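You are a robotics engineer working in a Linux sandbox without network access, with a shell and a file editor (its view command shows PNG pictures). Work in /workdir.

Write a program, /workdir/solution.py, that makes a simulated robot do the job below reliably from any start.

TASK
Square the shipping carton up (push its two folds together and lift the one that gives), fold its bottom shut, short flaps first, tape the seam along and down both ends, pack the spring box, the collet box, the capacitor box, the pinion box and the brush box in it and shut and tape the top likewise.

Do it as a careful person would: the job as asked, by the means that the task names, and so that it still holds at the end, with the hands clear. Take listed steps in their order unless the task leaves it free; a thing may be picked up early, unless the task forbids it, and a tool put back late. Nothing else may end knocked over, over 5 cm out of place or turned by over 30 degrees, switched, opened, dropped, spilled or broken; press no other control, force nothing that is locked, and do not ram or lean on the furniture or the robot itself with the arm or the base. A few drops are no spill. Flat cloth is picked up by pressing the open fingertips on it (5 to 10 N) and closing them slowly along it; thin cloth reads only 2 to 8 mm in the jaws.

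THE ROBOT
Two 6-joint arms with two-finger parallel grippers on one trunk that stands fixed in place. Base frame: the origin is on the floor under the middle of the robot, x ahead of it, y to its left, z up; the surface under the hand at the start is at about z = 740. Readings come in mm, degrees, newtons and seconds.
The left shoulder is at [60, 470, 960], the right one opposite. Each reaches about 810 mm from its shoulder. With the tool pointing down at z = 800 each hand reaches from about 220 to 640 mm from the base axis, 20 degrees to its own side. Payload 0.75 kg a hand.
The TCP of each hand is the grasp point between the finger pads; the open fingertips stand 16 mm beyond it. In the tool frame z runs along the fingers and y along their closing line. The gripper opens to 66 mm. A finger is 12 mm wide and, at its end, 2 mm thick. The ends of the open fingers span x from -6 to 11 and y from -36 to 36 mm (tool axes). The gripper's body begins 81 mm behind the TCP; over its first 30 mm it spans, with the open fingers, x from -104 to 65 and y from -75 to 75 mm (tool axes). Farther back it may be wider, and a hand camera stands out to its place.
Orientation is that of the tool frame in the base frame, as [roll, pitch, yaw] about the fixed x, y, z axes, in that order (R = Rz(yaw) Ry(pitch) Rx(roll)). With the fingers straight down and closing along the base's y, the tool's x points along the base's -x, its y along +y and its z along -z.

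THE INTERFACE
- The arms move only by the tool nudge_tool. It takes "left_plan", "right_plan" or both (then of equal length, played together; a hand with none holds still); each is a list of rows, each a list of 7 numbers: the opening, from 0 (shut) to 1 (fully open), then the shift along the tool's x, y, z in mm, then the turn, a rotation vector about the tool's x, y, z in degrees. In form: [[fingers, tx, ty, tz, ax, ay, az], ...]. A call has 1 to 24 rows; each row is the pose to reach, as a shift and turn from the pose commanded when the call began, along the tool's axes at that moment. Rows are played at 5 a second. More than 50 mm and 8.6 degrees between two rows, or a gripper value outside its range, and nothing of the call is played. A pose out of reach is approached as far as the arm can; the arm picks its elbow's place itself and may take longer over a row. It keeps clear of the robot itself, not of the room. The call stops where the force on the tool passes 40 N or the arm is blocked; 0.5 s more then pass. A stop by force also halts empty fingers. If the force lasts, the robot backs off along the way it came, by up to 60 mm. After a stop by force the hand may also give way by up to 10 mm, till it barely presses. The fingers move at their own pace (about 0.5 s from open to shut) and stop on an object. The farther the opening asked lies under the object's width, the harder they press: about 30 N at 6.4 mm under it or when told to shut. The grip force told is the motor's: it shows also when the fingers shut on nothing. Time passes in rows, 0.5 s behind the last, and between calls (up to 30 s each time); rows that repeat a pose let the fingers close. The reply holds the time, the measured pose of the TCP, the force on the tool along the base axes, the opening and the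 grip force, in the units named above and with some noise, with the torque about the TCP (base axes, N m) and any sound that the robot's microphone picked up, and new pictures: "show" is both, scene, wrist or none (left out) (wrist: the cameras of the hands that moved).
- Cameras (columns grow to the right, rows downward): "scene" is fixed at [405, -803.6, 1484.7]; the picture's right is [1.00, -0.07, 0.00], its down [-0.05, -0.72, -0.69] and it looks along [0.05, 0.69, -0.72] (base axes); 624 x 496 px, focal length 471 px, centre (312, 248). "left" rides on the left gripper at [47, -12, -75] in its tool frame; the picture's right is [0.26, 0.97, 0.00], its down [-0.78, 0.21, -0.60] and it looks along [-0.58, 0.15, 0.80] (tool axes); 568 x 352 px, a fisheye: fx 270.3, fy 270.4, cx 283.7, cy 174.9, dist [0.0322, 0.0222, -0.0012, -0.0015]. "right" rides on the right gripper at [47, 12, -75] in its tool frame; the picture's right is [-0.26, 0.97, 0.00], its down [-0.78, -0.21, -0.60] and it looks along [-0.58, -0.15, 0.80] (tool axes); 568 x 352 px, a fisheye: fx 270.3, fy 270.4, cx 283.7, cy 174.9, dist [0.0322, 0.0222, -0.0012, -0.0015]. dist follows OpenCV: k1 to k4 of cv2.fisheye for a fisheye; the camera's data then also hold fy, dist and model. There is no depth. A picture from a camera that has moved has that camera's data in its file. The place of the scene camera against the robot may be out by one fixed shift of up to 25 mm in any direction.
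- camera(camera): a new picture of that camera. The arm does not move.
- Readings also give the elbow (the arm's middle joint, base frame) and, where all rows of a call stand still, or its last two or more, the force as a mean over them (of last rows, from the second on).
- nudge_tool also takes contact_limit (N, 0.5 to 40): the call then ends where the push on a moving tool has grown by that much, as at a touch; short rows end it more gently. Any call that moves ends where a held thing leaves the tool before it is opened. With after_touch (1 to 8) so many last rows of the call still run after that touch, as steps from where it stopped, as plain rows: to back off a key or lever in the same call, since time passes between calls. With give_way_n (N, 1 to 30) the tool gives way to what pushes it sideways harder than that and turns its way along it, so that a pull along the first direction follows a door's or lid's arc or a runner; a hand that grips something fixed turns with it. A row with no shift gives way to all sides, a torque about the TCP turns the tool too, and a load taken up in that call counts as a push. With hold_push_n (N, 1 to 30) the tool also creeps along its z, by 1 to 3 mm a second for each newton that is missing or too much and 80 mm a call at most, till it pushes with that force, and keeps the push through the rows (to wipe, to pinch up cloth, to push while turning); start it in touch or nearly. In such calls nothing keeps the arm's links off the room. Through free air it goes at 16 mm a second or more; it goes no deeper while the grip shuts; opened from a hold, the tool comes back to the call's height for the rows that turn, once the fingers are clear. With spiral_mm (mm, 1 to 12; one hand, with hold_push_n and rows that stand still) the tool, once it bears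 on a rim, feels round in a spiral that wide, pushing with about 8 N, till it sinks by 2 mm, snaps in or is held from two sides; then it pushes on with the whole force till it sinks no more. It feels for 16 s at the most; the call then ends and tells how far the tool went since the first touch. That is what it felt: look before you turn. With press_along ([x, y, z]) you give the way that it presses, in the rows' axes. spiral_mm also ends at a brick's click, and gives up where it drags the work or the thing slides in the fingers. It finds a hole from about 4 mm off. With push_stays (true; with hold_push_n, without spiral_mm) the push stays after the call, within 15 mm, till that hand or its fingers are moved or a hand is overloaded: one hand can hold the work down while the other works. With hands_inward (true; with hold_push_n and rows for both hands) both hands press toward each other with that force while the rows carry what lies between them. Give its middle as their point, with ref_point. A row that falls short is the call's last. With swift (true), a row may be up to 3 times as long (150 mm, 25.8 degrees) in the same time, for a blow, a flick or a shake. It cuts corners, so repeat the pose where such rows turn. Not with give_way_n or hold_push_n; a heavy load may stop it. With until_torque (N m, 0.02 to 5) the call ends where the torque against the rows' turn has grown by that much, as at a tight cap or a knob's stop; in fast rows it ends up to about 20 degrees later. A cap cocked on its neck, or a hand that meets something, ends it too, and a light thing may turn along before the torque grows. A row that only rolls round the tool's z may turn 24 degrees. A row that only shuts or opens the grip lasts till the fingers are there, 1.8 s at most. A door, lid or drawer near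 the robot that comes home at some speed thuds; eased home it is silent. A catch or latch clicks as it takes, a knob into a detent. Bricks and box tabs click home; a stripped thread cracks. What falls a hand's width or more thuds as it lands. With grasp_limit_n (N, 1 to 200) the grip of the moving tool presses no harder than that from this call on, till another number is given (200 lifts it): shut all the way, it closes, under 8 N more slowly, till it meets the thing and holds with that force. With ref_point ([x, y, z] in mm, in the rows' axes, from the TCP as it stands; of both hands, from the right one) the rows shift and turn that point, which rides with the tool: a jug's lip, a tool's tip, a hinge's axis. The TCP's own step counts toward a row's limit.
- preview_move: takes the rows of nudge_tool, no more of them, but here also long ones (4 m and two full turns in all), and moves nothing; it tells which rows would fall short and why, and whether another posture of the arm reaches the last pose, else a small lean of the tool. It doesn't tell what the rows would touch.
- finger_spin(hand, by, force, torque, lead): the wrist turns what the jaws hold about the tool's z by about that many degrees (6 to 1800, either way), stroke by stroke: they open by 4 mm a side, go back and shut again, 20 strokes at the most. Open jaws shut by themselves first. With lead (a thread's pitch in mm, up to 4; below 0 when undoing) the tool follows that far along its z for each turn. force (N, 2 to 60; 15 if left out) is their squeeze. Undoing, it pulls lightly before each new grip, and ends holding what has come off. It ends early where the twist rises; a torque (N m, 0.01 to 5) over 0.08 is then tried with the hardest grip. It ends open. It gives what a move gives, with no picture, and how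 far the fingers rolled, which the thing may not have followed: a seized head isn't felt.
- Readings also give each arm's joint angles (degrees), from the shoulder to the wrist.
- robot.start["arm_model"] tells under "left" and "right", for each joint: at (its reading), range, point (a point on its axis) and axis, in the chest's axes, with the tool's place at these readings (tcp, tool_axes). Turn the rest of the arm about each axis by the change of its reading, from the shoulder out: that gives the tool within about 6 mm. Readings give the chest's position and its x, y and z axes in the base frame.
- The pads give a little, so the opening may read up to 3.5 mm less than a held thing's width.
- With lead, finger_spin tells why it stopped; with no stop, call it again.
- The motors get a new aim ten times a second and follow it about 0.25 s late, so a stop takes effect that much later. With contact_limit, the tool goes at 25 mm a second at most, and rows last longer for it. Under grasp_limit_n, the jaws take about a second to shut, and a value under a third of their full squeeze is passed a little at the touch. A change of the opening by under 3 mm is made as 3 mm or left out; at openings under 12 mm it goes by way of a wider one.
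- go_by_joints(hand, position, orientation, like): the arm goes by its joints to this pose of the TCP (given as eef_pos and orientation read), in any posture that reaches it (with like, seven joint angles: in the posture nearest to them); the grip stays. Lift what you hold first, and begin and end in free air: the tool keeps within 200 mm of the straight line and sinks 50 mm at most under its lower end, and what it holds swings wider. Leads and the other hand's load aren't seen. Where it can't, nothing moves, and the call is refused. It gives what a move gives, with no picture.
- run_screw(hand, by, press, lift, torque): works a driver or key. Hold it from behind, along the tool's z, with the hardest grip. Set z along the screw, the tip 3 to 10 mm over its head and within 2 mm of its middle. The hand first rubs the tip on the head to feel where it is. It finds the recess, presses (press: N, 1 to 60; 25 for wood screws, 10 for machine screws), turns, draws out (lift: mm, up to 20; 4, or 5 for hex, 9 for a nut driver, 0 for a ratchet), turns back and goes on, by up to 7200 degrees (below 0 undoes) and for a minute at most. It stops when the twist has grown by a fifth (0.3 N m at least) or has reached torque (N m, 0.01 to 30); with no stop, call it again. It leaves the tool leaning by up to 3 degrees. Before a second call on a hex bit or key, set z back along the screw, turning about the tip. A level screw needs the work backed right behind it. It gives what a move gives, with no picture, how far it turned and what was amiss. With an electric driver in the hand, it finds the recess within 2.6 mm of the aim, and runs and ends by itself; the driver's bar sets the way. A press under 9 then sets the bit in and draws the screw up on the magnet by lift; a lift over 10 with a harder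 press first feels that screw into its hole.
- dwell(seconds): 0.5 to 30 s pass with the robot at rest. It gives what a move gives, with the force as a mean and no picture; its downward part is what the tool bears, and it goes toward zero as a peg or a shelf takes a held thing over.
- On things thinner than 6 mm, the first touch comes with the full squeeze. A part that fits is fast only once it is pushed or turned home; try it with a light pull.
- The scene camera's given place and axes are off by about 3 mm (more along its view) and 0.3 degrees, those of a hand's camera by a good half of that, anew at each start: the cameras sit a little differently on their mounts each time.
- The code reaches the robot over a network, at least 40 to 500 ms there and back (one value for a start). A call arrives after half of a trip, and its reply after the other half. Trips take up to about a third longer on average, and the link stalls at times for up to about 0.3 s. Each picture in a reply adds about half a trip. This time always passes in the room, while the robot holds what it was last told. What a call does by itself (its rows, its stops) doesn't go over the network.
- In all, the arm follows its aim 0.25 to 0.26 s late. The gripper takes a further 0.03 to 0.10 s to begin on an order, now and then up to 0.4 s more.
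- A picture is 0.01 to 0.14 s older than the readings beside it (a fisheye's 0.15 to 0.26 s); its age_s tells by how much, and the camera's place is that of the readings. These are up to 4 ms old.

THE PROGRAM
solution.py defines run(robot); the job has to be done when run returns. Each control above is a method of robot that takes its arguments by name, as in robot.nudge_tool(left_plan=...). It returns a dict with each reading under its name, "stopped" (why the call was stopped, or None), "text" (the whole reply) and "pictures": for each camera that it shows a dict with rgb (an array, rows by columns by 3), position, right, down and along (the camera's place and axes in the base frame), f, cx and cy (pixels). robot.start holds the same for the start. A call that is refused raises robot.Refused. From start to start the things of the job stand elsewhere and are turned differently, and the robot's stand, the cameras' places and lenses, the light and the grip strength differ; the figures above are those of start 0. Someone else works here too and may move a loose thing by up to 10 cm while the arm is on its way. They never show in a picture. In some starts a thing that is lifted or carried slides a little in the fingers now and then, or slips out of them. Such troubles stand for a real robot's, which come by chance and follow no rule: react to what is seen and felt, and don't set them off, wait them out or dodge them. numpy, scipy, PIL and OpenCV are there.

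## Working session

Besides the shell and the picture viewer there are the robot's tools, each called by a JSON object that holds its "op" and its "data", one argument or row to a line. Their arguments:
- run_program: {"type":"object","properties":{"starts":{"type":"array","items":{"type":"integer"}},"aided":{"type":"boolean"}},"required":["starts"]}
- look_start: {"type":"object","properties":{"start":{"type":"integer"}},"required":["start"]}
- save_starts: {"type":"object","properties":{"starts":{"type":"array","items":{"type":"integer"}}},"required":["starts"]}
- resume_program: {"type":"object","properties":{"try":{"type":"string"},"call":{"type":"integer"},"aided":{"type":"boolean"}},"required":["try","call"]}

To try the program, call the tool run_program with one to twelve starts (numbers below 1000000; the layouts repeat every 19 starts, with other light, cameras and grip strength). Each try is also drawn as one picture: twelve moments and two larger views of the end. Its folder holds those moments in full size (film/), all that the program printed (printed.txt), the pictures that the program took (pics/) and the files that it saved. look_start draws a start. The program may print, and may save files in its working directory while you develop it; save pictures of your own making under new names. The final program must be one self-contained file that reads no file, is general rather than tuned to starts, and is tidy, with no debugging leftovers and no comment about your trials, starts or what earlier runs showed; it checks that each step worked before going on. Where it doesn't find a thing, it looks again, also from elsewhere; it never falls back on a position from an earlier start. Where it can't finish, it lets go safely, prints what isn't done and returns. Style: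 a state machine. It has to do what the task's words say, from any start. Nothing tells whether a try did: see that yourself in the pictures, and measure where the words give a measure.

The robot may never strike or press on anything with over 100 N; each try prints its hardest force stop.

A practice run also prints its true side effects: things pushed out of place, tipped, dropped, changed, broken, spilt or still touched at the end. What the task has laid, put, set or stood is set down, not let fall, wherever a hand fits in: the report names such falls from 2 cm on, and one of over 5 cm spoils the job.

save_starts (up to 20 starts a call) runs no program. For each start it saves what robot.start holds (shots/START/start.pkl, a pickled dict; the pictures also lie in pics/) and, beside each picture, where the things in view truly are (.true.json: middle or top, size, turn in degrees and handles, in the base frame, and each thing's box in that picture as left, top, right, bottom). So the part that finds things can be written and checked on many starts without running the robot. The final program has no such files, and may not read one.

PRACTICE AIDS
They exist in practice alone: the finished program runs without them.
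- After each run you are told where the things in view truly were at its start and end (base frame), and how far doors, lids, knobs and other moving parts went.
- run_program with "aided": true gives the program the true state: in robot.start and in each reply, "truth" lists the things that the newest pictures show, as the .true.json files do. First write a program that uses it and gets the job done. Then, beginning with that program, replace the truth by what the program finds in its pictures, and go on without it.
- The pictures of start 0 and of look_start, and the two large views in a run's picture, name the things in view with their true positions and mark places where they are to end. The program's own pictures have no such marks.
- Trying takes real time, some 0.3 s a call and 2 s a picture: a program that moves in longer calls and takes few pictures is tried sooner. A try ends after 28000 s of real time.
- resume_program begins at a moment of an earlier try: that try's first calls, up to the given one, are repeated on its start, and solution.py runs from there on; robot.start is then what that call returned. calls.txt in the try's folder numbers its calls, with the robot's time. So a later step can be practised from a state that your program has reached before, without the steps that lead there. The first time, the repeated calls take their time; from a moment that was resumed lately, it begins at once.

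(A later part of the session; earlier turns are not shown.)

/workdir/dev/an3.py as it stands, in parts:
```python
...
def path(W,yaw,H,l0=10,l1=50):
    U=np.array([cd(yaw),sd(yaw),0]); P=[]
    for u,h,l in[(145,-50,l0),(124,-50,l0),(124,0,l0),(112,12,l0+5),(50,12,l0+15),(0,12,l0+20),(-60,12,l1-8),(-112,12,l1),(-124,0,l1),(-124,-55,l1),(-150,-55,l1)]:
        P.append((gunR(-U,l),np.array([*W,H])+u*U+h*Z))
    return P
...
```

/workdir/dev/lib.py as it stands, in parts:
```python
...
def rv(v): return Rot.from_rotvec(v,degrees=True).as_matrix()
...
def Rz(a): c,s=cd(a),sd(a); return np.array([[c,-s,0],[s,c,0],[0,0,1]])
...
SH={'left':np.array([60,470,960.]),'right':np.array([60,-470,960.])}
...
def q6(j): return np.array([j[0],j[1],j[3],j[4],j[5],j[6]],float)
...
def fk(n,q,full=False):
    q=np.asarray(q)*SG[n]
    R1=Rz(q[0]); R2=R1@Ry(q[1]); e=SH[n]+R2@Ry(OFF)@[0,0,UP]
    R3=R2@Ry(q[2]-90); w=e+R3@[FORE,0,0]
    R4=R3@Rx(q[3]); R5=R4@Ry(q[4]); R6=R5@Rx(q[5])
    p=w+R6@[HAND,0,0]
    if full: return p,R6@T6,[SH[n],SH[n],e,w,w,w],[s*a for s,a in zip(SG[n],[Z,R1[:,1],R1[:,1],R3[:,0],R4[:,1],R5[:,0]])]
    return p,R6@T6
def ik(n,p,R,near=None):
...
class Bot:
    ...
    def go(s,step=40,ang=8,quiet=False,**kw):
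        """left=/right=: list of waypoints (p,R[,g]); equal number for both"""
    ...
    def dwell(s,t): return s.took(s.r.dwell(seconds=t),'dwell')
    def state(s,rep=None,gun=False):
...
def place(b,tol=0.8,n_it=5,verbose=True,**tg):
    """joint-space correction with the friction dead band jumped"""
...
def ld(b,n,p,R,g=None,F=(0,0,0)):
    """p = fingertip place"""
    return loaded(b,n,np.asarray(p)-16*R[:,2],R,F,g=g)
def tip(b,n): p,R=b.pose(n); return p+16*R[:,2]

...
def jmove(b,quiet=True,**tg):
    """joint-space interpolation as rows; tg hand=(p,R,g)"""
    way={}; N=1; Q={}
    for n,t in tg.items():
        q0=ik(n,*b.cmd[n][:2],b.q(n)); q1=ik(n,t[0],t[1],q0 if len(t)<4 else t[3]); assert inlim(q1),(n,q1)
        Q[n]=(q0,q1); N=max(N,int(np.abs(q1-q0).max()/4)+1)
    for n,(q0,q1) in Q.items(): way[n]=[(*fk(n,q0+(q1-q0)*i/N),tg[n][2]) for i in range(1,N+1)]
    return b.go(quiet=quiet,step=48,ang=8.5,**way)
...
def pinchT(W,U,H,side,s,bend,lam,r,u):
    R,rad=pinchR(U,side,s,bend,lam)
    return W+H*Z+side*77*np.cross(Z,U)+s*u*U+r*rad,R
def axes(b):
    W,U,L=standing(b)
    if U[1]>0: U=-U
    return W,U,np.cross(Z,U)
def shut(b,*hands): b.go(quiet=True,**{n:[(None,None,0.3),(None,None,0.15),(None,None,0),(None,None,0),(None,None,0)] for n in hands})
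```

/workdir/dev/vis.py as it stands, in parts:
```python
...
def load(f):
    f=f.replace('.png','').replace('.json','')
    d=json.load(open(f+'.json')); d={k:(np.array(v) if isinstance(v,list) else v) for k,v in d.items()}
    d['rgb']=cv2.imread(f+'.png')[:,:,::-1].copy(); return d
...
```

{"op": "resume_program", "data": {
  "try": "runs/057_start18",
  "call": 190,
  "aided": true
}}

```text
start 18: the program ran to its end; ended at 359 s after 47 calls; force stops 1, the hardest at 40 N; side effects: sp carton back bottom is still touched; sp carton front bottom is still touched; sp carton right bottom is still touched; picture: runs/059_start18/film.png
truly, at the start (base frame, mm): shipping carton middle [463.0, -45.0, 742.0], turned -90.0 degrees; spring box middle [440.0, 269.0, 753.0], turned -82.0 degrees; shipping carton inside top [421.0, -45.0, 818.0], turned -90.0 degrees; collet box middle [370.0, 283.0, 755.0], turned -106.0 degrees; capacitor box middle [462.0, 148.0, 756.0], turned -169.0 degrees; pinion box middle [515.0, 281.0, 758.0], turned -7.0 degrees; brush box middle [593.0, 277.0, 752.0], turned 98.0 degrees; shipping carton front bottom flap middle [377.0, -44.0, 742.0], turned to 0.0 degrees (shut 90.0, open 0.0); shipping carton back bottom flap middle [376.0, -194.0, 751.0], turned to 0.0 degrees (shut 90.0, open 0.0); shipping carton left bottom flap middle [381.0, -9.0, 748.0], turned to 0.0 degrees (shut 90.0, open 0.0); shipping carton right bottom flap middle [380.0, -229.0, 744.0], turned to -0.0 degrees (shut 90.0, open 0.0); shipping carton left wall middle [463.0, -10.0, 748.0], turned to 2.0 degrees (shut 90.0, open 0.0); shipping carton back wall middle [462.0, -195.0, 751.0], turned to 178.0 degrees (shut 90.0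, open 0.0); shipping carton right wall middle [462.0, -230.0, 744.0], turned to 2.0 degrees (shut 90.0, open 0.0); shipping carton front top flap middle [550.0, -45.0, 742.0], turned to 0.0 degrees (shut 90.0, open 0.0); shipping carton left top flap middle [546.0, -10.0, 748.0], turned to 0.0 degrees (shut 90.0, open 0.0)
truly, at the end (base frame, mm): shipping carton middle [390.0, -150.0, 864.0], turned -82.0 degrees; spring box middle [440.0, 269.0, 753.0], turned -82.0 degrees; shipping carton inside top [467.0, -140.0, 906.0], turned -82.0 degrees; collet box middle [370.0, 283.0, 755.0], turned -106.0 degrees; capacitor box middle [466.0, 166.0, 756.0], turned 173.0 degrees; pinion box middle [515.0, 281.0, 758.0], turned -7.0 degrees; brush box middle [593.0, 277.0, 752.0], turned 98.0 degrees; shipping carton left bottom flap middle [458.0, -65.0, 911.0], turned to 85.6 degrees (shut 90.0, open 0.0); shipping carton back bottom flap middle [527.0, -129.0, 946.0], turned to 24.6 degrees (shut 90.0, open 0.0); shipping carton front bottom flap middle [417.0, -147.0, 939.0], turned to 44.0 degrees (shut 90.0, open 0.0); shipping carton right bottom flap middle [476.0, -212.0, 902.0], turned to 99.0 degrees (shut 90.0, open 0.0); shipping carton left wall middle [452.0, -28.0, 864.0], turned to 91.0 degrees (shut 90.0, open 0.0); shipping carton back wall middle [542.0, -127.0, 863.0], turned to 89.0 degrees (shut 90.0, open 0.0); shipping carton right wall middle [481.0, -249.0, 864.0], turned to 91.0 degrees (shut 90.0, open 0.0); shipping carton left top flap middle [451.0, -28.0, 781.0], turned to 0.0 degrees (shut 90.0, open 0.0); shipping carton front top flap middle [387.0, -150.0, 778.0], turned to -4.0 degrees (shut 90.0, open 0.0)
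truly, parts that move: shipping carton front bottom flap turns from 90 (shut) to 0 (open) degrees: 0 at the start, -2.2 to 44 on the way, 44 at the end; shipping carton back bottom flap turns from 90 (shut) to 0 (open) degrees: 0 at the start, -1.5 to 37.7 on the way, 24.6 at the end; shipping carton left bottom flap turns from 90 (shut) to 0 (open) degrees: 0 at the start, 0 to 138.4 on the way, 85.6 at the end; shipping carton right bottom flap turns from 90 (shut) to 0 (open) degrees: -0 at the start, -0 to 140.4 on the way, 99 at the end; shipping carton left wall turns from 90 (shut) to 0 (open) degrees: 2 at the start, 2 to 92.3 on the way, 91 at the end; shipping carton back wall turns from 90 (shut) to 0 (open) degrees: 178 at the start, 87.7 to 178 on the way, 89 at the end; shipping carton right wall turns from 90 (shut) to 0 (open) degrees: 2 at the start, 2 to 92.3 on the way, 91 at the end; shipping carton front top flap turns from 90 (shut) to 0 (open) degrees: 0 at the start, -8.4 to 1.5 on the way, -4 at the end
   placed left [-0.   0.5 -2.9] right [ 1.  -0.6 -2.5] # 195 it 1
#196 C362,-150,864 y-80 t90 w85 sB29/32 lB-2/-2 sT0/-0 lT-/-
50 [-0.  6. -8.] [ 3. -6. -2.] #198 C368,-166,864 y-80 t90 w89 sB52/54 lB-2/-2 sT0/-0 lT1/-
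80 [ -5.   1. -10.] [ 2. -4. -2.] #200 C367,-167,864 y-80 t90 w89 sB107/86 lB-2/-2 sT0/-0 lT-/-
95 [ -4.   5. -16.] [ 1. -5. -3.] #202 C366,-167,864 y-80 t90 w89 sB133/102 lB-1/-2 sT0/-0 lT-/-
110 [-2.  3. -5.] [ 3. -9. -6.] #204 C368,-168,864 y-80 t90 w90 sB137/122 lB-1/-2 sT0/-0 lT-/-
125 [-0. -0.  6.] [  4. -11.  -6.] #206 C369,-168,864 y-80 t90 w92 sB138/138 lB-1/-2 sT0/-0 lT-/-
137 [ 0. -8. 15.] [ 2. -4.  2.] #208 C368,-168,864 y-80 t90 w92 sB138/140 lB-2/-2 sT0/-0 lT-/-
#210 C368,-168,864 y-80 t90 w92 sB138/140 lB-2/-2 sT0/-0 lT-/-
#213 C366,-157,864 y-79 t90 w90 sB84/85 lB-1/-2 sT0/-0 lT1/-
213 [ 441.5 -143.5  740. ] [ 0.2 -1.   0. ]
   placed left [-3.4 -1.2 -3.9] right [-0.   0.2 -4.1] # 220 it 2
#221 C366,-161,864 y-79 t90 w90 sB102/89 lB-1/-1 sT-/- lT1/-0
#223 C365,-161,864 y-78 t90 w91 sB103/85 lB-1/-1 sT0/- lT1/-
10 (array([ 0.,  3., -7.]), 3.5) (array([-3.,  4., -5.]), 3.0) #225 C366,-158,864 y-79 t90 w91 sB103/86 lB2/7 sT0/- lT1/-
20 (array([ 1.,  3., -5.]), 6.2) (array([-3.,  5., -4.]), 3.8) #227 C367,-159,864 y-79 t90 w91 sB104/88 lB12/13 sT0/- lT0/-
30 (array([ 2.,  3., -4.]), 8.6) (array([-3.,  5., -5.]), 4.3) #229 C368,-159,864 y-79 t90 w92 sB106/89 lB21/22 sT0/- lT0/-
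40 (array([6., 4., 2.]), 10.5) (array([-1.,  6., -4.]), 4.3) #231 C370,-158,869 y-79 t92 w92 sB112/91 lB26/37 sT0/- lT0/-
50 (array([11.,  4.,  7.]), 6.8) (array([-2.,  4.,  4.]), 6.5) #233 C373,-158,864 y-81 t88 w92 sB99/111 lB40/38 sT-/- lT-5/1
60 (array([25.,  7., 11.]), 4.9) (array([ 7.,  3., 24.]), 29.4) #235 C383,-155,863 y-81 t90 w91 sB92/114 lB41/27 sT0/- lT-8/-
#236 t=358.4 l at [400.9 -77.5 934.2] d=[0. 0. 0.] r=[0. 0. 0.] F=[ 4.9 -2.9  0.1] op=3.5 stopped in row 2 (right hand): the force on the tool passed its limit at 40 N (the readings are from after the
#236 t=358.4 r at [ 524.7 -190.5  953.6] d=[0. 0. 0.] r=[0. 0. 0.] F=[-3.5 -2.6  5.5] op=28.4 stopped in row 2 (right hand): the force on the tool passed its limit at 40 N (the readings are from after the
66 (array([39., 13., 16.]), 3.5) (array([ 5.,  6., 37.]), 28.4) #237 C390,-150,864 y-82 t90 w91 sB86/100 lB44/25 sT0/- lT-4/-
```

```bash
cd /workdir
cat > solution.py <<'EOF'
import sys; sys.path.insert(0,'/workdir/dev')
from lib import *
def run(robot):
    b=Bot(robot,('059_start18',213)); H=172.5
    W,U,L=axes(b); S={'left':-1,'right':1}
    def PT(n,bend,W=W,U=U,back=0):
        p,R=pinchT(W,U,H,S[n],S[n],bend,42,10,82)
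        return p-back*R[:,2],(R@Rz(180) if n=='right' else R)
    for n in S:
        p,R=PT(n,0); jmove(b,**{n:ld(b,n,p+110*Z+S[n]*U*40,R,0.7)})
    b.go(quiet=True,step=20,**{n:ld(b,n,*PT(n,0),0.7) for n in S})
    place(b,tol=2.5,n_it=3,**{n:(PT(n,0)[0]-16*PT(n,0)[1][:,2],PT(n,0)[1]) for n in S}); b.state()
    shut(b,*S); b.state()
    for a in (15,30,45,55,62,68):
        rep=b.go(quiet=True,ang=3,**{n:ld(b,n,*PT(n,a),0,-2*Z) for n in S})
        print(a,*[((tip(b,n)-PT(n,a)[0]).round(),b.rep[n+'_opening']) for n in S],end=' '); b.state()
        if rep['stopped']: return
    y0=np.degrees(np.arctan2(U[1],U[0])); W1=np.array([455,-150,740.])
    for f in (0,.25,.5,.75,1):
        Wf=W+(W1-W)*f+12*Z; Uf=Rz(y0+(-40-y0)*f)[:,0]
        rep=b.go(quiet=True,ang=3,**{n:ld(b,n,*PT(n,66,Wf,Uf),0) for n in S})
        print(f,*[((tip(b,n)-PT(n,66,Wf,Uf)[0]).round(),b.rep[n+'_opening']) for n in S],end=' '); b.state()
    b.go(quiet=True,step=4,**{n:ld(b,n,*PT(n,66,W1,Uf),0,-3*Z) for n in S}); b.dwell(4); b.state()
    b.go(quiet=True,ang=4,**{n:ld(b,n,*PT(n,42,W1,Uf),0) for n in S}); b.state()
    b.go(quiet=True,**{n:[(None,None,0.35)]*3 for n in S})
    b.go(quiet=True,step=15,**{n:ld(b,n,*PT(n,42,W1,Uf,70)) for n in S}); b.state()
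    print(b.ncall,axes(b))
EOF
python3 dev/dry.py
```

```text
dry ok
```

{"op": "resume_program", "data": {
  "try": "runs/059_start18",
  "call": 213,
  "aided": true
}}

```text
start 18: the program ran to its end; ended at 382 s after 40 calls; force stops 0; side effects: none; picture: runs/060_start18/film.png
truly, at the start (base frame, mm): shipping carton middle [463.0, -45.0, 742.0], turned -90.0 degrees; spring box middle [440.0, 269.0, 753.0], turned -82.0 degrees; shipping carton inside top [421.0, -45.0, 818.0], turned -90.0 degrees; collet box middle [370.0, 283.0, 755.0], turned -106.0 degrees; capacitor box middle [462.0, 148.0, 756.0], turned -169.0 degrees; pinion box middle [515.0, 281.0, 758.0], turned -7.0 degrees; brush box middle [593.0, 277.0, 752.0], turned 98.0 degrees; shipping carton front bottom flap middle [377.0, -44.0, 742.0], turned to 0.0 degrees (shut 90.0, open 0.0); shipping carton back bottom flap middle [376.0, -194.0, 751.0], turned to 0.0 degrees (shut 90.0, open 0.0); shipping carton left bottom flap middle [381.0, -9.0, 748.0], turned to 0.0 degrees (shut 90.0, open 0.0); shipping carton right bottom flap middle [380.0, -229.0, 744.0], turned to -0.0 degrees (shut 90.0, open 0.0); shipping carton left wall middle [463.0, -10.0, 748.0], turned to 2.0 degrees (shut 90.0, open 0.0); shipping carton back wall middle [462.0, -195.0, 751.0], turned to 178.0 degrees (shut 90.0, open 0.0); shipping carton right wall middle [462.0, -230.0, 744.0], turned to 2.0 degrees (shut 90.0, open 0.0); shipping carton front top flap middle [550.0, -45.0, 742.0], turned to 0.0 degrees (shut 90.0, open 0.0); shipping carton left top flap middle [546.0, -10.0, 748.0], turned to 0.0 degrees (shut 90.0, open 0.0)
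truly, at the end (base frame, mm): shipping carton middle [385.0, -187.0, 864.0], turned -50.0 degrees; spring box middle [440.0, 269.0, 753.0], turned -82.0 degrees; shipping carton inside top [444.0, -137.0, 906.0], turned -50.0 degrees; collet box middle [370.0, 283.0, 755.0], turned -106.0 degrees; capacitor box middle [466.0, 166.0, 756.0], turned 173.0 degrees; pinion box middle [515.0, 281.0, 758.0], turned -7.0 degrees; brush box middle [593.0, 277.0, 752.0], turned 98.0 degrees; shipping carton left bottom flap middle [397.0, -84.0, 909.0], turned to 88.3 degrees (shut 90.0, open 0.0); shipping carton right bottom flap middle [495.0, -195.0, 909.0], turned to 88.3 degrees (shut 90.0, open 0.0); shipping carton left wall middle [374.0, -54.0, 864.0], turned to 87.5 degrees (shut 90.0, open 0.0); shipping carton right wall middle [518.0, -225.0, 864.0], turned to 87.5 degrees (shut 90.0, open 0.0); shipping carton front bottom flap middle [400.0, -174.0, 945.0], turned to 31.7 degrees (shut 90.0, open 0.0); shipping carton back bottom flap middle [490.0, -106.0, 944.0], turned to 34.2 degrees (shut 90.0, open 0.0); shipping carton back wall middle [507.0, -93.0, 864.0], turned to 92.5 degrees (shut 90.0, open 0.0); shipping carton left top flap middle [374.0, -54.0, 782.0], turned to 0.0 degrees (shut 90.0, open 0.0); shipping carton right top flap middle [518.0, -225.0, 782.0], turned to -0.0 degrees (shut 90.0, open 0.0)
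truly, parts that move: shipping carton front bottom flap turns from 90 (shut) to 0 (open) degrees: 0 at the start, -2.2 to 57.2 on the way, 31.7 at the end; shipping carton back bottom flap turns from 90 (shut) to 0 (open) degrees: 0 at the start, -1.5 to 61.5 on the way, 34.2 at the end; shipping carton left bottom flap turns from 90 (shut) to 0 (open) degrees: 0 at the start, 0 to 138.4 on the way, 88.3 at the end; shipping carton right bottom flap turns from 90 (shut) to 0 (open) degrees: -0 at the start, -0 to 140.4 on the way, 88.3 at the end; shipping carton left wall turns from 90 (shut) to 0 (open) degrees: 2 at the start, 2 to 92.3 on the way, 87.5 at the end; shipping carton back wall turns from 90 (shut) to 0 (open) degrees: 178 at the start, 87.7 to 178 on the way, 92.5 at the end; shipping carton right wall turns from 90 (shut) to 0 (open) degrees: 2 at the start, 2 to 92.3 on the way, 87.5 at the end; shipping carton front top flap turns from 90 (shut) to 0 (open) degrees: 0 at the start, 0 to 0.9 on the way, 0.9 at the end
   placed left [-1.6 -1.2 -0.3] right [ 0.3  1.  -1.2] # 220 it 2
#221 C366,-158,864 y-79 t90 w89 sB84/85 lB-1/-2 sT0/-0 lT-/-
#223 C367,-158,864 y-78 t90 w88 sB84/85 lB-2/-1 sT0/-0 lT-/-
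15 (array([2., 1., 2.]), 2.7) (array([ 1.,  1., -0.]), 2.7) #225 C369,-154,864 y-79 t90 w88 sB84/85 lB9/11 sT0/-0 lT-/-
30 (array([3., 0., 3.]), 3.2) (array([ 1.,  2., -0.]), 3.5) #227 C370,-155,864 y-79 t90 w89 sB84/85 lB21/23 sT0/-0 lT-/-
45 (array([5., 1., 5.]), 3.2) (array([-0.,  5., -0.]), 3.5) #229 C371,-155,864 y-79 t90 w90 sB86/86 lB36/38 sT0/-0 lT-/-
55 (array([5., 1., 6.]), 3.2) (array([-2.,  5., -1.]), 3.5) #231 C371,-155,864 y-79 t90 w89 sB87/87 lB46/49 sT0/-0 lT-/-
62 (array([5., 1., 6.]), 3.0) (array([-2.,  4., -1.]), 3.5) #233 C372,-155,864 y-79 t90 w88 sB92/88 lB53/56 sT0/-0 lT-/-
68 (array([5., 0., 7.]), 3.0) (array([-2.,  5., -1.]), 3.2) #235 C372,-156,864 y-78 t90 w89 sB134/98 lB56/62 sT0/-0 lT-/-
0 (array([ 3.,  1., -2.]), 3.0) (array([ -5.,   5., -12.]), 3.2) #237 C368,-156,868 y-79 t91 w89 sB112/96 lB56/61 sT0/-0 lT-/-
0.25 (array([ 3.,  1., -5.]), 3.0) (array([-5.,  3., -8.]), 3.2) #239 C376,-171,868 y-69 t90 w89 sB106/96 lB57/60 sT0/-0 lT-/-
0.5 (array([ 3.,  1., -4.]), 3.0) (array([-5.,  4., -7.]), 3.2) #241 C385,-183,868 y-59 t90 w88 sB106/97 lB57/60 sT0/-0 lT-/-
0.75 (array([ 3., -1., -5.]), 3.0) (array([-4.,  2., -8.]), 3.2) #243 C395,-196,868 y-49 t90 w88 sB106/97 lB57/60 sT0/-0 lT-/-
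1 (array([ 3.,  0., -4.]), 3.0) (array([-3.,  2., -7.]), 3.2) #245 C406,-206,868 y-40 t90 w88 sB106/97 lB57/60 sT0/-0 lT-/-
#248 C407,-206,867 y-40 t90 w88 sB125/97 lB57/61 sT0/-0 lT-/-
#250 C406,-207,864 y-41 t90 w88 sB88/88 lB40/42 sT0/-0 lT-/-
#253 C385,-187,864 y-50 t90 w88 sB88/88 lB32/34 sT0/-0 lT-/-
253 (array([ 446., -140.,  740.]), array([ 0.6, -0.8,  0. ]), array([ 0.8,  0.6, -0. ]))
```

```bash
cd /workdir
ls runs | tr '\n' ' '; cat > solution.py <<'EOF'
import sys; sys.path.insert(0,'/workdir/dev')
from lib import *
def run(robot):
    b=Bot(robot); rng=np.random.default_rng(1)
    home={'left':np.array([10,5,85,0,70,0.]),'right':np.array([10,5,85,0,70,0.])}
    for i in range(45):
        tg={}
        for n in SH:
            while True:
                q=home[n]+rng.uniform(-1,1,6)*[25,35,45,70,45,80]
                p,R=fk(n,q)
                if p[2]>1000 and p[0]<520 and p[0]>200 and abs(p[1])>190 and p[1]*SH[n][1]>0 and q[4]>25: break
            tg[n]=(p,R,1,q)
        jmove(b,**tg)
        if i%3==0: b.dwell(2)
EOF
python3 dev/dry.py 3
```

```text
002_start2 003_start2 004_start2 005_start4 006_start2 007_start18 008_start18 009_start18 010_start0 011_start18 012_start18 013_start18 014_start18 015_start18 016_start18 017_start18 018_start13 019_start13 020_start13 021_start13 022_start13 023_start13 024_start18 025_start18 026_start18 027_start18 028_start18 029_start18 030_start18 031_start18 032_start18 033_start18 034_start18 035_start18 036_start18 037_start18 038_start18 039_start18 040_start18 041_start18 042_start18 043_start18 044_start18 045_start18 046_start18 047_start18 048_start18 049_start18 050_start18 051_start18 052_start18 053_start18 054_start18 055_start18 056_start18 057_start18 058_start18 059_start18 060_start18 DRY FAIL AssertionError(('right',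 array([-155.4,  -26. ,   43.5, -178.2,  109.1,   18. ]))) [(14, 'jmove(b,**tg)')]
```

{"op": "run_program", "data": {
  "starts": [3,26,49],
  "aided": true
}}

```text
start 3: the program crashed; ended at 284 s after 79 calls; force stops 0; side effects: none; picture: runs/061_start3/film.png
truly, at the start (base frame, mm): shipping carton middle [446.0, -96.0, 742.0], turned -85.0 degrees; spring box middle [297.0, 55.0, 753.0], turned -163.0 degrees; shipping carton inside top [404.0, -99.0, 818.0], turned -85.0 degrees; collet box middle [335.0, 126.0, 755.0], turned -10.0 degrees; capacitor box middle [292.0, -123.0, 756.0], turned 103.0 degrees; pinion box middle [427.0, 125.0, 758.0], turned 165.0 degrees; brush box middle [501.0, 120.0, 752.0], turned 69.0 degrees; shipping carton left bottom flap middle [361.0, -68.0, 748.0], turned to 0.0 degrees (shut 90.0, open 0.0); shipping carton left wall middle [443.0, -61.0, 748.0], turned to 2.0 degrees (shut 90.0, open 0.0); shipping carton front bottom flap middle [360.0, -103.0, 742.0], turned to 0.0 degrees (shut 90.0, open 0.0); shipping carton back bottom flap middle [373.0, -253.0, 751.0], turned to 0.0 degrees (shut 90.0, open 0.0); shipping carton left top flap middle [525.0, -54.0, 748.0], turned to 0.0 degrees (shut 90.0, open 0.0); shipping carton back wall middle [459.0, -245.0, 751.0], turned to 178.0 degrees (shut 90.0, open 0.0); shipping carton front top flap middle [532.0, -88.0, 742.0], turned to 0.0 degrees (shut 90.0, open 0.0); shipping carton back top flap middle [545.0, -238.0, 751.0], turned to 0.0 degrees (shut 90.0, open 0.0)
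truly, at the end (base frame, mm): shipping carton middle [446.0, -96.0, 742.0], turned -85.0 degrees; spring box middle [297.0, 55.0, 753.0], turned -163.0 degrees; shipping carton inside top [404.0, -99.0, 818.0], turned -85.0 degrees; collet box middle [335.0, 126.0, 755.0], turned -10.0 degrees; capacitor box middle [292.0, -123.0, 756.0], turned 103.0 degrees; pinion box middle [427.0, 125.0, 758.0], turned 165.0 degrees; brush box middle [501.0, 120.0, 752.0], turned 69.0 degrees
truly, parts that move: shipping carton left bottom flap turns from 90 (shut) to 0 (open) degrees: 0 at the start, 0 to 0 on the way, 0 at the end; shipping carton left wall turns from 90 (shut) to 0 (open) degrees: 2 at the start, 2 to 2 on the way, 2 at the end; shipping carton front bottom flap turns from 90 (shut) to 0 (open) degrees: 0 at the start, 0 to 0 on the way, 0 at the end; shipping carton back bottom flap turns from 90 (shut) to 0 (open) degrees: 0 at the start, 0 to 0 on the way, 0 at the end; shipping carton left top flap turns from 90 (shut) to 0 (open) degrees: 0 at the start, 0 to 0 on the way, 0 at the end; shipping carton back wall turns from 90 (shut) to 0 (open) degrees: 178 at the start, 178 to 178 on the way, 178 at the end; shipping carton front top flap turns from 90 (shut) to 0 (open) degrees: 0 at the start, 0 to 0 on the way, 0 at the end; shipping carton back top flap turns from 90 (shut) to 0 (open) degrees: 0 at the start, 0 to 0 on the way, 0 at the end
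Traceback (most recent call last):
  File "solution.py", line 14, in run
    jmove(b,**tg)
    ~~~~~^^^^^^^^
  File "/workdir/dev/lib.py", line 280, in jmove
    q0=ik(n,*b.cmd[n][:2],b.q(n)); q1=ik(n,t[0],t[1],q0 if len(t)<4 else t[3]); assert inlim(q1),(n,q1)
                                                                                       ~~~~~^^^^
AssertionError: ('right', array([-155.4,  -26. ,   43.5, -178.2,  109.1,   18. ]))

start 26: the program crashed; ended at 289 s after 79 calls; force stops 0; side effects: none; picture: runs/061_start26/film.png
truly, at the start (base frame, mm): spring box middle [345.0, 177.0, 753.0], turned -82.0 degrees; shipping carton inside top [431.0, -183.0, 818.0], turned -113.0 degrees; collet box middle [399.0, 8.0, 755.0], turned -98.0 degrees; capacitor box middle [473.0, 25.0, 756.0], turned -100.0 degrees; pinion box middle [307.0, 87.0, 758.0], turned -149.0 degrees; brush box middle [564.0, -21.0, 752.0], turned -151.0 degrees; shipping carton back bottom flap middle [332.0, -304.0, 751.0], turned to 0.0 degrees (shut 90.0, open 0.0); shipping carton back wall middle [412.0, -338.0, 751.0], turned to 178.0 degrees (shut 90.0, open 0.0); shipping carton front bottom flap middle [390.0, -166.0, 742.0], turned to 0.0 degrees (shut 90.0, open 0.0); shipping carton right bottom flap middle [322.0, -338.0, 744.0], turned to -0.0 degrees (shut 90.0, open 0.0); shipping carton left bottom flap middle [407.0, -135.0, 748.0], turned to 0.0 degrees (shut 90.0, open 0.0); shipping carton right wall middle [398.0, -370.0, 744.0], turned to 2.0 degrees (shut 90.0, open 0.0); shipping carton left wall middle [483.0, -167.0, 748.0], turned to 2.0 degrees (shut 90.0, open 0.0); shipping carton back top flap middle [492.0, -371.0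, 751.0], turned to 0.0 degrees (shut 90.0, open 0.0); shipping carton front top flap middle [549.0, -232.0, 742.0], turned to 0.0 degrees (shut 90.0, open 0.0); shipping carton right top flap middle [475.0, -402.0, 744.0], turned to -0.0 degrees (shut 90.0, open 0.0)
truly, at the end (base frame, mm): spring box middle [345.0, 177.0, 753.0], turned -82.0 degrees; shipping carton inside top [431.0, -183.0, 818.0], turned -113.0 degrees; collet box middle [399.0, 8.0, 755.0], turned -98.0 degrees; capacitor box middle [473.0, 25.0, 756.0], turned -100.0 degrees; pinion box middle [307.0, 87.0, 758.0], turned -149.0 degrees; brush box middle [564.0, -21.0, 752.0], turned -151.0 degrees
truly, parts that move: shipping carton back bottom flap turns from 90 (shut) to 0 (open) degrees: 0 at the start, 0 to 0 on the way, 0 at the end; shipping carton back wall turns from 90 (shut) to 0 (open) degrees: 178 at the start, 178 to 178 on the way, 178 at the end; shipping carton front bottom flap turns from 90 (shut) to 0 (open) degrees: 0 at the start, 0 to 0 on the way, 0 at the end; shipping carton right bottom flap turns from 90 (shut) to 0 (open) degrees: -0 at the start, -0 to -0 on the way, -0 at the end; shipping carton left bottom flap turns from 90 (shut) to 0 (open) degrees: 0 at the start, 0 to 0 on the way, 0 at the end; shipping carton right wall turns from 90 (shut) to 0 (open) degrees: 2 at the start, 2 to 2 on the way, 2 at the end; shipping carton left wall turns from 90 (shut) to 0 (open) degrees: 2 at the start, 2 to 2 on the way, 2 at the end; shipping carton back top flap turns from 90 (shut) to 0 (open) degrees: 0 at the start, 0 to 0 on the way, 0 at the end
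Traceback (most recent call last):
  File "solution.py", line 14, in run
    jmove(b,**tg)
    ~~~~~^^^^^^^^
  File "/workdir/dev/lib.py", line 280, in jmove
    q0=ik(n,*b.cmd[n][:2],b.q(n)); q1=ik(n,t[0],t[1],q0 if len(t)<4 else t[3]); assert inlim(q1),(n,q1)
                                                                                       ~~~~~^^^^
AssertionError: ('right', array([-155.4,  -26. ,   43.5, -178.2,  109.1,   18. ]))

start 49: the program crashed; ended at 306 s after 79 calls; force stops 0; side effects: none; picture: runs/061_start49/film.png
truly, at the start (base frame, mm): shipping carton middle [456.0, -153.0, 742.0], turned -71.0 degrees; spring box middle [329.0, 196.0, 753.0], turned 74.0 degrees; shipping carton inside top [417.0, -167.0, 818.0], turned -71.0 degrees; collet box middle [425.0, 69.0, 755.0], turned 102.0 degrees; capacitor box middle [542.0, 163.0, 756.0], turned -89.0 degrees; pinion box middle [513.0, 307.0, 758.0], turned 4.0 degrees; brush box middle [552.0, 78.0, 752.0], turned 154.0 degrees; shipping carton back bottom flap middle [425.0, -324.0, 751.0], turned to 0.0 degrees (shut 90.0, open 0.0); shipping carton front bottom flap middle [375.0, -182.0, 742.0], turned to 0.0 degrees (shut 90.0, open 0.0); shipping carton back wall middle [506.0, -295.0, 751.0], turned to 178.0 degrees (shut 90.0, open 0.0); shipping carton left bottom flap middle [367.0, -148.0, 748.0], turned to 0.0 degrees (shut 90.0, open 0.0); shipping carton left wall middle [445.0, -120.0, 748.0], turned to 2.0 degrees (shut 90.0, open 0.0); shipping carton back top flap middle [588.0, -266.0, 751.0], turned to 0.0 degrees (shut 90.0, open 0.0); shipping carton front top flap middle [538.0, -125.0, 742.0], turned to 0.0 degrees (shut 90.0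, open 0.0); shipping carton left top flap middle [522.0, -93.0, 748.0], turned to 0.0 degrees (shut 90.0, open 0.0); red tape gun middle [657.0, -518.0, 769.0], turned 24.0 degrees
truly, at the end (base frame, mm): shipping carton middle [456.0, -153.0, 742.0], turned -71.0 degrees; spring box middle [329.0, 196.0, 753.0], turned 74.0 degrees; shipping carton inside top [417.0, -167.0, 818.0], turned -71.0 degrees; collet box middle [425.0, 69.0, 755.0], turned 102.0 degrees; capacitor box middle [542.0, 163.0, 756.0], turned -89.0 degrees; pinion box middle [513.0, 307.0, 758.0], turned 4.0 degrees; brush box middle [552.0, 78.0, 752.0], turned 154.0 degrees
truly, parts that move: shipping carton back bottom flap turns from 90 (shut) to 0 (open) degrees: 0 at the start, 0 to 0 on the way, 0 at the end; shipping carton front bottom flap turns from 90 (shut) to 0 (open) degrees: 0 at the start, 0 to 0 on the way, 0 at the end; shipping carton back wall turns from 90 (shut) to 0 (open) degrees: 178 at the start, 178 to 178 on the way, 178 at the end; shipping carton left bottom flap turns from 90 (shut) to 0 (open) degrees: 0 at the start, 0 to 0 on the way, 0 at the end; shipping carton left wall turns from 90 (shut) to 0 (open) degrees: 2 at the start, 2 to 2 on the way, 2 at the end; shipping carton back top flap turns from 90 (shut) to 0 (open) degrees: 0 at the start, 0 to 0 on the way, 0 at the end; shipping carton front top flap turns from 90 (shut) to 0 (open) degrees: 0 at the start, 0 to 0 on the way, 0 at the end; shipping carton left top flap turns from 90 (shut) to 0 (open) degrees: 0 at the start, 0 to 0 on the way, 0 at the end
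Traceback (most recent call last):
  File "solution.py", line 14, in run
    jmove(b,**tg)
    ~~~~~^^^^^^^^
  File "/workdir/dev/lib.py", line 280, in jmove
    q0=ik(n,*b.cmd[n][:2],b.q(n)); q1=ik(n,t[0],t[1],q0 if len(t)<4 else t[3]); assert inlim(q1),(n,q1)
                                                                                       ~~~~~^^^^
AssertionError: ('right', array([-155.4,  -26. ,   43.5, -178.2,  109.1,   18. ]))
```

```bash
cd /workdir/dev; cat > an7.py <<'EOF'
from lib import *
np.set_printoptions(precision=2)
def grav(n,q):
    p,R,P,A=fk(n,q,True); sh,e,w=P[0],P[2],P[3]
    ms=[((sh+e)/2,0.8,2),((e+w)/2,0.9,3),(w+60*R[:,2],0.8,6)]
    return np.array([sum(np.cross(c-P[j],-9.81*m*Z)@A[j]/1000 for c,m,k in ms if j<k) for j in range(6)])
for run in('061_start3','061_start26','061_start49'):
  lg=pickle.load(open(f'/workdir/runs/{run}/log.pkl','rb'))
  for n in SH:
    D=[];prev=None;dw=[]
    for e in lg:
        q=q6(e['rep'][n+'_joint angles']); c=ik(n,*e['cmd'][n][:2],q)
        if c is None: continue
        if prev is not None and e['kind']=='nudge': D.append((q-c,c-prev,grav(n,q),q))
        if e['kind']=='dwell': dw.append(q-pq)
        prev=c;pq=q
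    E,dq,G,Q=[np.array([d[i] for d in D]) for i in range(4)]
    out=[]
    for j in range(6):
        m=(np.abs(dq[:,j])>3)&(np.abs(E[:,j])<3)
        X=np.c_[np.ones(m.sum()),-np.sign(dq[m,j])]
        if j in(1,2,3,4): X=np.c_[X,G[m,j],-np.sign(dq[m,j])*np.abs(G[m,j])]
        k=np.linalg.lstsq(X,E[m,j],rcond=None)[0]; out.append(f"{k} {np.std(E[m,j]-X@k):.2f}")
    print(run,n); print('  ','\n   '.join(out)) if run=='061_start3' or 1 else 0
print('dwell drift',np.abs(dw).mean(0),'G range',G.min(0),G.max(0))
EOF
python3 an7.py | paste - - - - - - - | sed 's/  */ /g'
```

```text
061_start3 left	 [-0.91 -0.05] 0.51	 [-0.57 0.08 0.16 0.11] 0.22	 [ 0.99 0.93 -0.16 -0.12] 0.30	 [ 1.27 -0.25 0.89 0.78] 0.51	 [-0.19 0.06 0.86 -0.03] 0.43	 [-0.68 0.49] 0.46
061_start3 right	 [-0.85 0.2 ] 0.51	 [-0.35 0.11 0.14 0.09] 0.19	 [-0.14 1.36 0.08 -0.23] 0.28	 [ 1.17 0.21 1.22 -0.26] 0.53	 [ 0.11 0.26 0.28 -0.36] 0.41	 [-0.42 0.3 ] 0.39
061_start26 left	 [-1.15 -0.03] 0.58	 [-0.96 0.17 0.24 0.1 ] 0.30	 [ 0.53 2.09 -0.01 -0.42] 0.40	 [ 1.48 -0.35 0.39 1.63] 0.56	 [-0.23 -0.1 0.31 1.12] 0.53	 [-0.92 0.53] 0.55
061_start26 right	 [-0.52 0.11] 0.42	 [-0.58 0.23 0.15 0.06] 0.24	 [-0.06 -0.19 0.09 0.17] 0.38	 [0.74 0.16 1.13 0.09] 0.47	 [-0.03 0.15 0.35 0.06] 0.35	 [-0.22 0.27] 0.32
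061_start49 left	 [-0.84 0.01] 0.54	 [-0.57 0.06 0.21 0.12] 0.22	 [ 0.52 -0.11 -0.06 0.17] 0.33	 [ 1.25 -0.12 0.84 0.73] 0.52	 [-0.11 0.09 0.49 0.26] 0.40	 [-0.69 0.52] 0.45
061_start49 right	 [-0.44 0.18] 0.37	 [-0.7 0.31 0.16 0.04] 0.16	 [ 0.09 0.52 0.05 -0.02] 0.27	 [ 0.63 0.2 1.15 -0.06] 0.52	 [-0.14 0.07 0.69 0.56] 0.26	 [-0.19 0.34] 0.36
dwell drift [0.05 0.09 0.15 0.08 0.11 0.09] G range [ 0. 0.84 2.55 -0.37 -0.27 -0. ] [0. 7.91 4.05 0.4 0.46 0. ]						
```

```bash
cd /workdir/dev; cat > an7.py <<'EOF'
from lib import *
from scipy.optimize import least_squares
np.set_printoptions(precision=2)
def grav(n,q):
    p,R,P,A=fk(n,q,True); sh,e,w=P[0],P[2],P[3]
    ms=[((sh+e)/2,0.8,2),((e+w)/2,0.9,3),(w+60*R[:,2],0.8,6)]
    return np.array([sum(np.cross(c-P[j],-9.81*m*Z)@A[j]/1000 for c,m,k in ms if j<k) for j in range(6)])
for run in('061_start3','061_start26','061_start49'):
  lg=pickle.load(open(f'/workdir/runs/{run}/log.pkl','rb'))
  for n in SH:
    Q=np.array([q6(e['rep'][n+'_joint angles']) for e in lg]); G=np.array([grav(n,q) for q in Q]); ok=np.array([e['kind']=='nudge' for e in lg]); ok[0]=False
    p0=np.array(lg[0]['rep'][n+'_eef_pos'])
    def res(x,show=False):
        Re=rv(x[3:]); C=np.array([(lambda c:q if c is None else c)(ik(n,p0+Re@(e['cmd'][n][0]-p0)+x[:3],Re@e['cmd'][n][1],q)) for e,q in zip(lg,Q)])
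        E=Q-C; dq=np.vstack([C[:1]*0,np.diff(C,axis=0)]); r=[];out=[]
        if not show: dq=np.vstack([Q[:1]*0,np.diff(Q,axis=0)])
        for j in range(6):
            m=ok&(np.abs(dq[:,j])>3)
            X=-np.sign(dq[m,j])[:,None]
            if j in(1,2,3,4): X=np.c_[X,G[m,j]]
            if j in(1,2): X=np.c_[X,-np.sign(dq[m,j])*np.abs(G[m,j])]
            k=np.linalg.lstsq(X,E[m,j],rcond=None)[0]; r.append(E[m,j]-X@k); out.append(f"{k} {np.std(r[-1]):.2f}")
        if show: print(run[4:],n[0],x,'|',*out)
        return np.concatenate(r)
    s=least_squares(res,np.zeros(6),loss='soft_l1',f_scale=0.1,diff_step=None,x_scale=[5,5,5,1,1,1]); res(s.x,True)
EOF
python3 an7.py | sed 's/  */ /g'
```

```text
start3 l [-2.46 2.23 5.71 -1.15 -1.03 -0.04] | [0.25] 0.13 [0.47 0.21 0.03] 0.17 [ 0.71 0.14 -0.06] 0.24 [0.17 1.51] 0.19 [0.11 0.75] 0.21 [0.37] 0.22
start3 r [-0.19 0.21 2.71 0.93 -0.8 -0.05] | [0.34] 0.17 [0.08 0.2 0.11] 0.19 [ 1.31 0.13 -0.21] 0.22 [0.26 1.13] 0.23 [0.18 0.69] 0.19 [0.36] 0.28
start26 l [-2.14 2.9 4.17 -1.27 -0.88 -0.1 ] | [0.35] 0.23 [0.35 0.19 0.05] 0.22 [ 1.29 0.11 -0.21] 0.35 [0.14 1.54] 0.25 [0.15 0.49] 0.27 [0.4] 0.28
start26 r [-0.68 0.03 3.29 0.66 -0.89 -0.05] | [0.27] 0.23 [0.2 0.19 0.08] 0.23 [-0.67 0.1 0.3 ] 0.37 [0.22 1.3 ] 0.24 [0.15 0.65] 0.29 [0.36] 0.28
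start49 l [-1.88 1.72 6.27 -1.1 -1.04 -0.09] | [0.32] 0.14 [0.36 0.22 0.05] 0.17 [-0.12 0.17 0.18] 0.27 [0.17 1.59] 0.19 [0.2 0.43] 0.20 [0.4] 0.23
start49 r [ 0.01 0.09 3.97 0.57 -0.97 -0.07] | [0.33] 0.18 [0.28 0.14 0.05] 0.16 [0.06 0.16 0.11] 0.24 [0.21 1.35] 0.25 [0.2 0.75] 0.22 [0.42] 0.25
```

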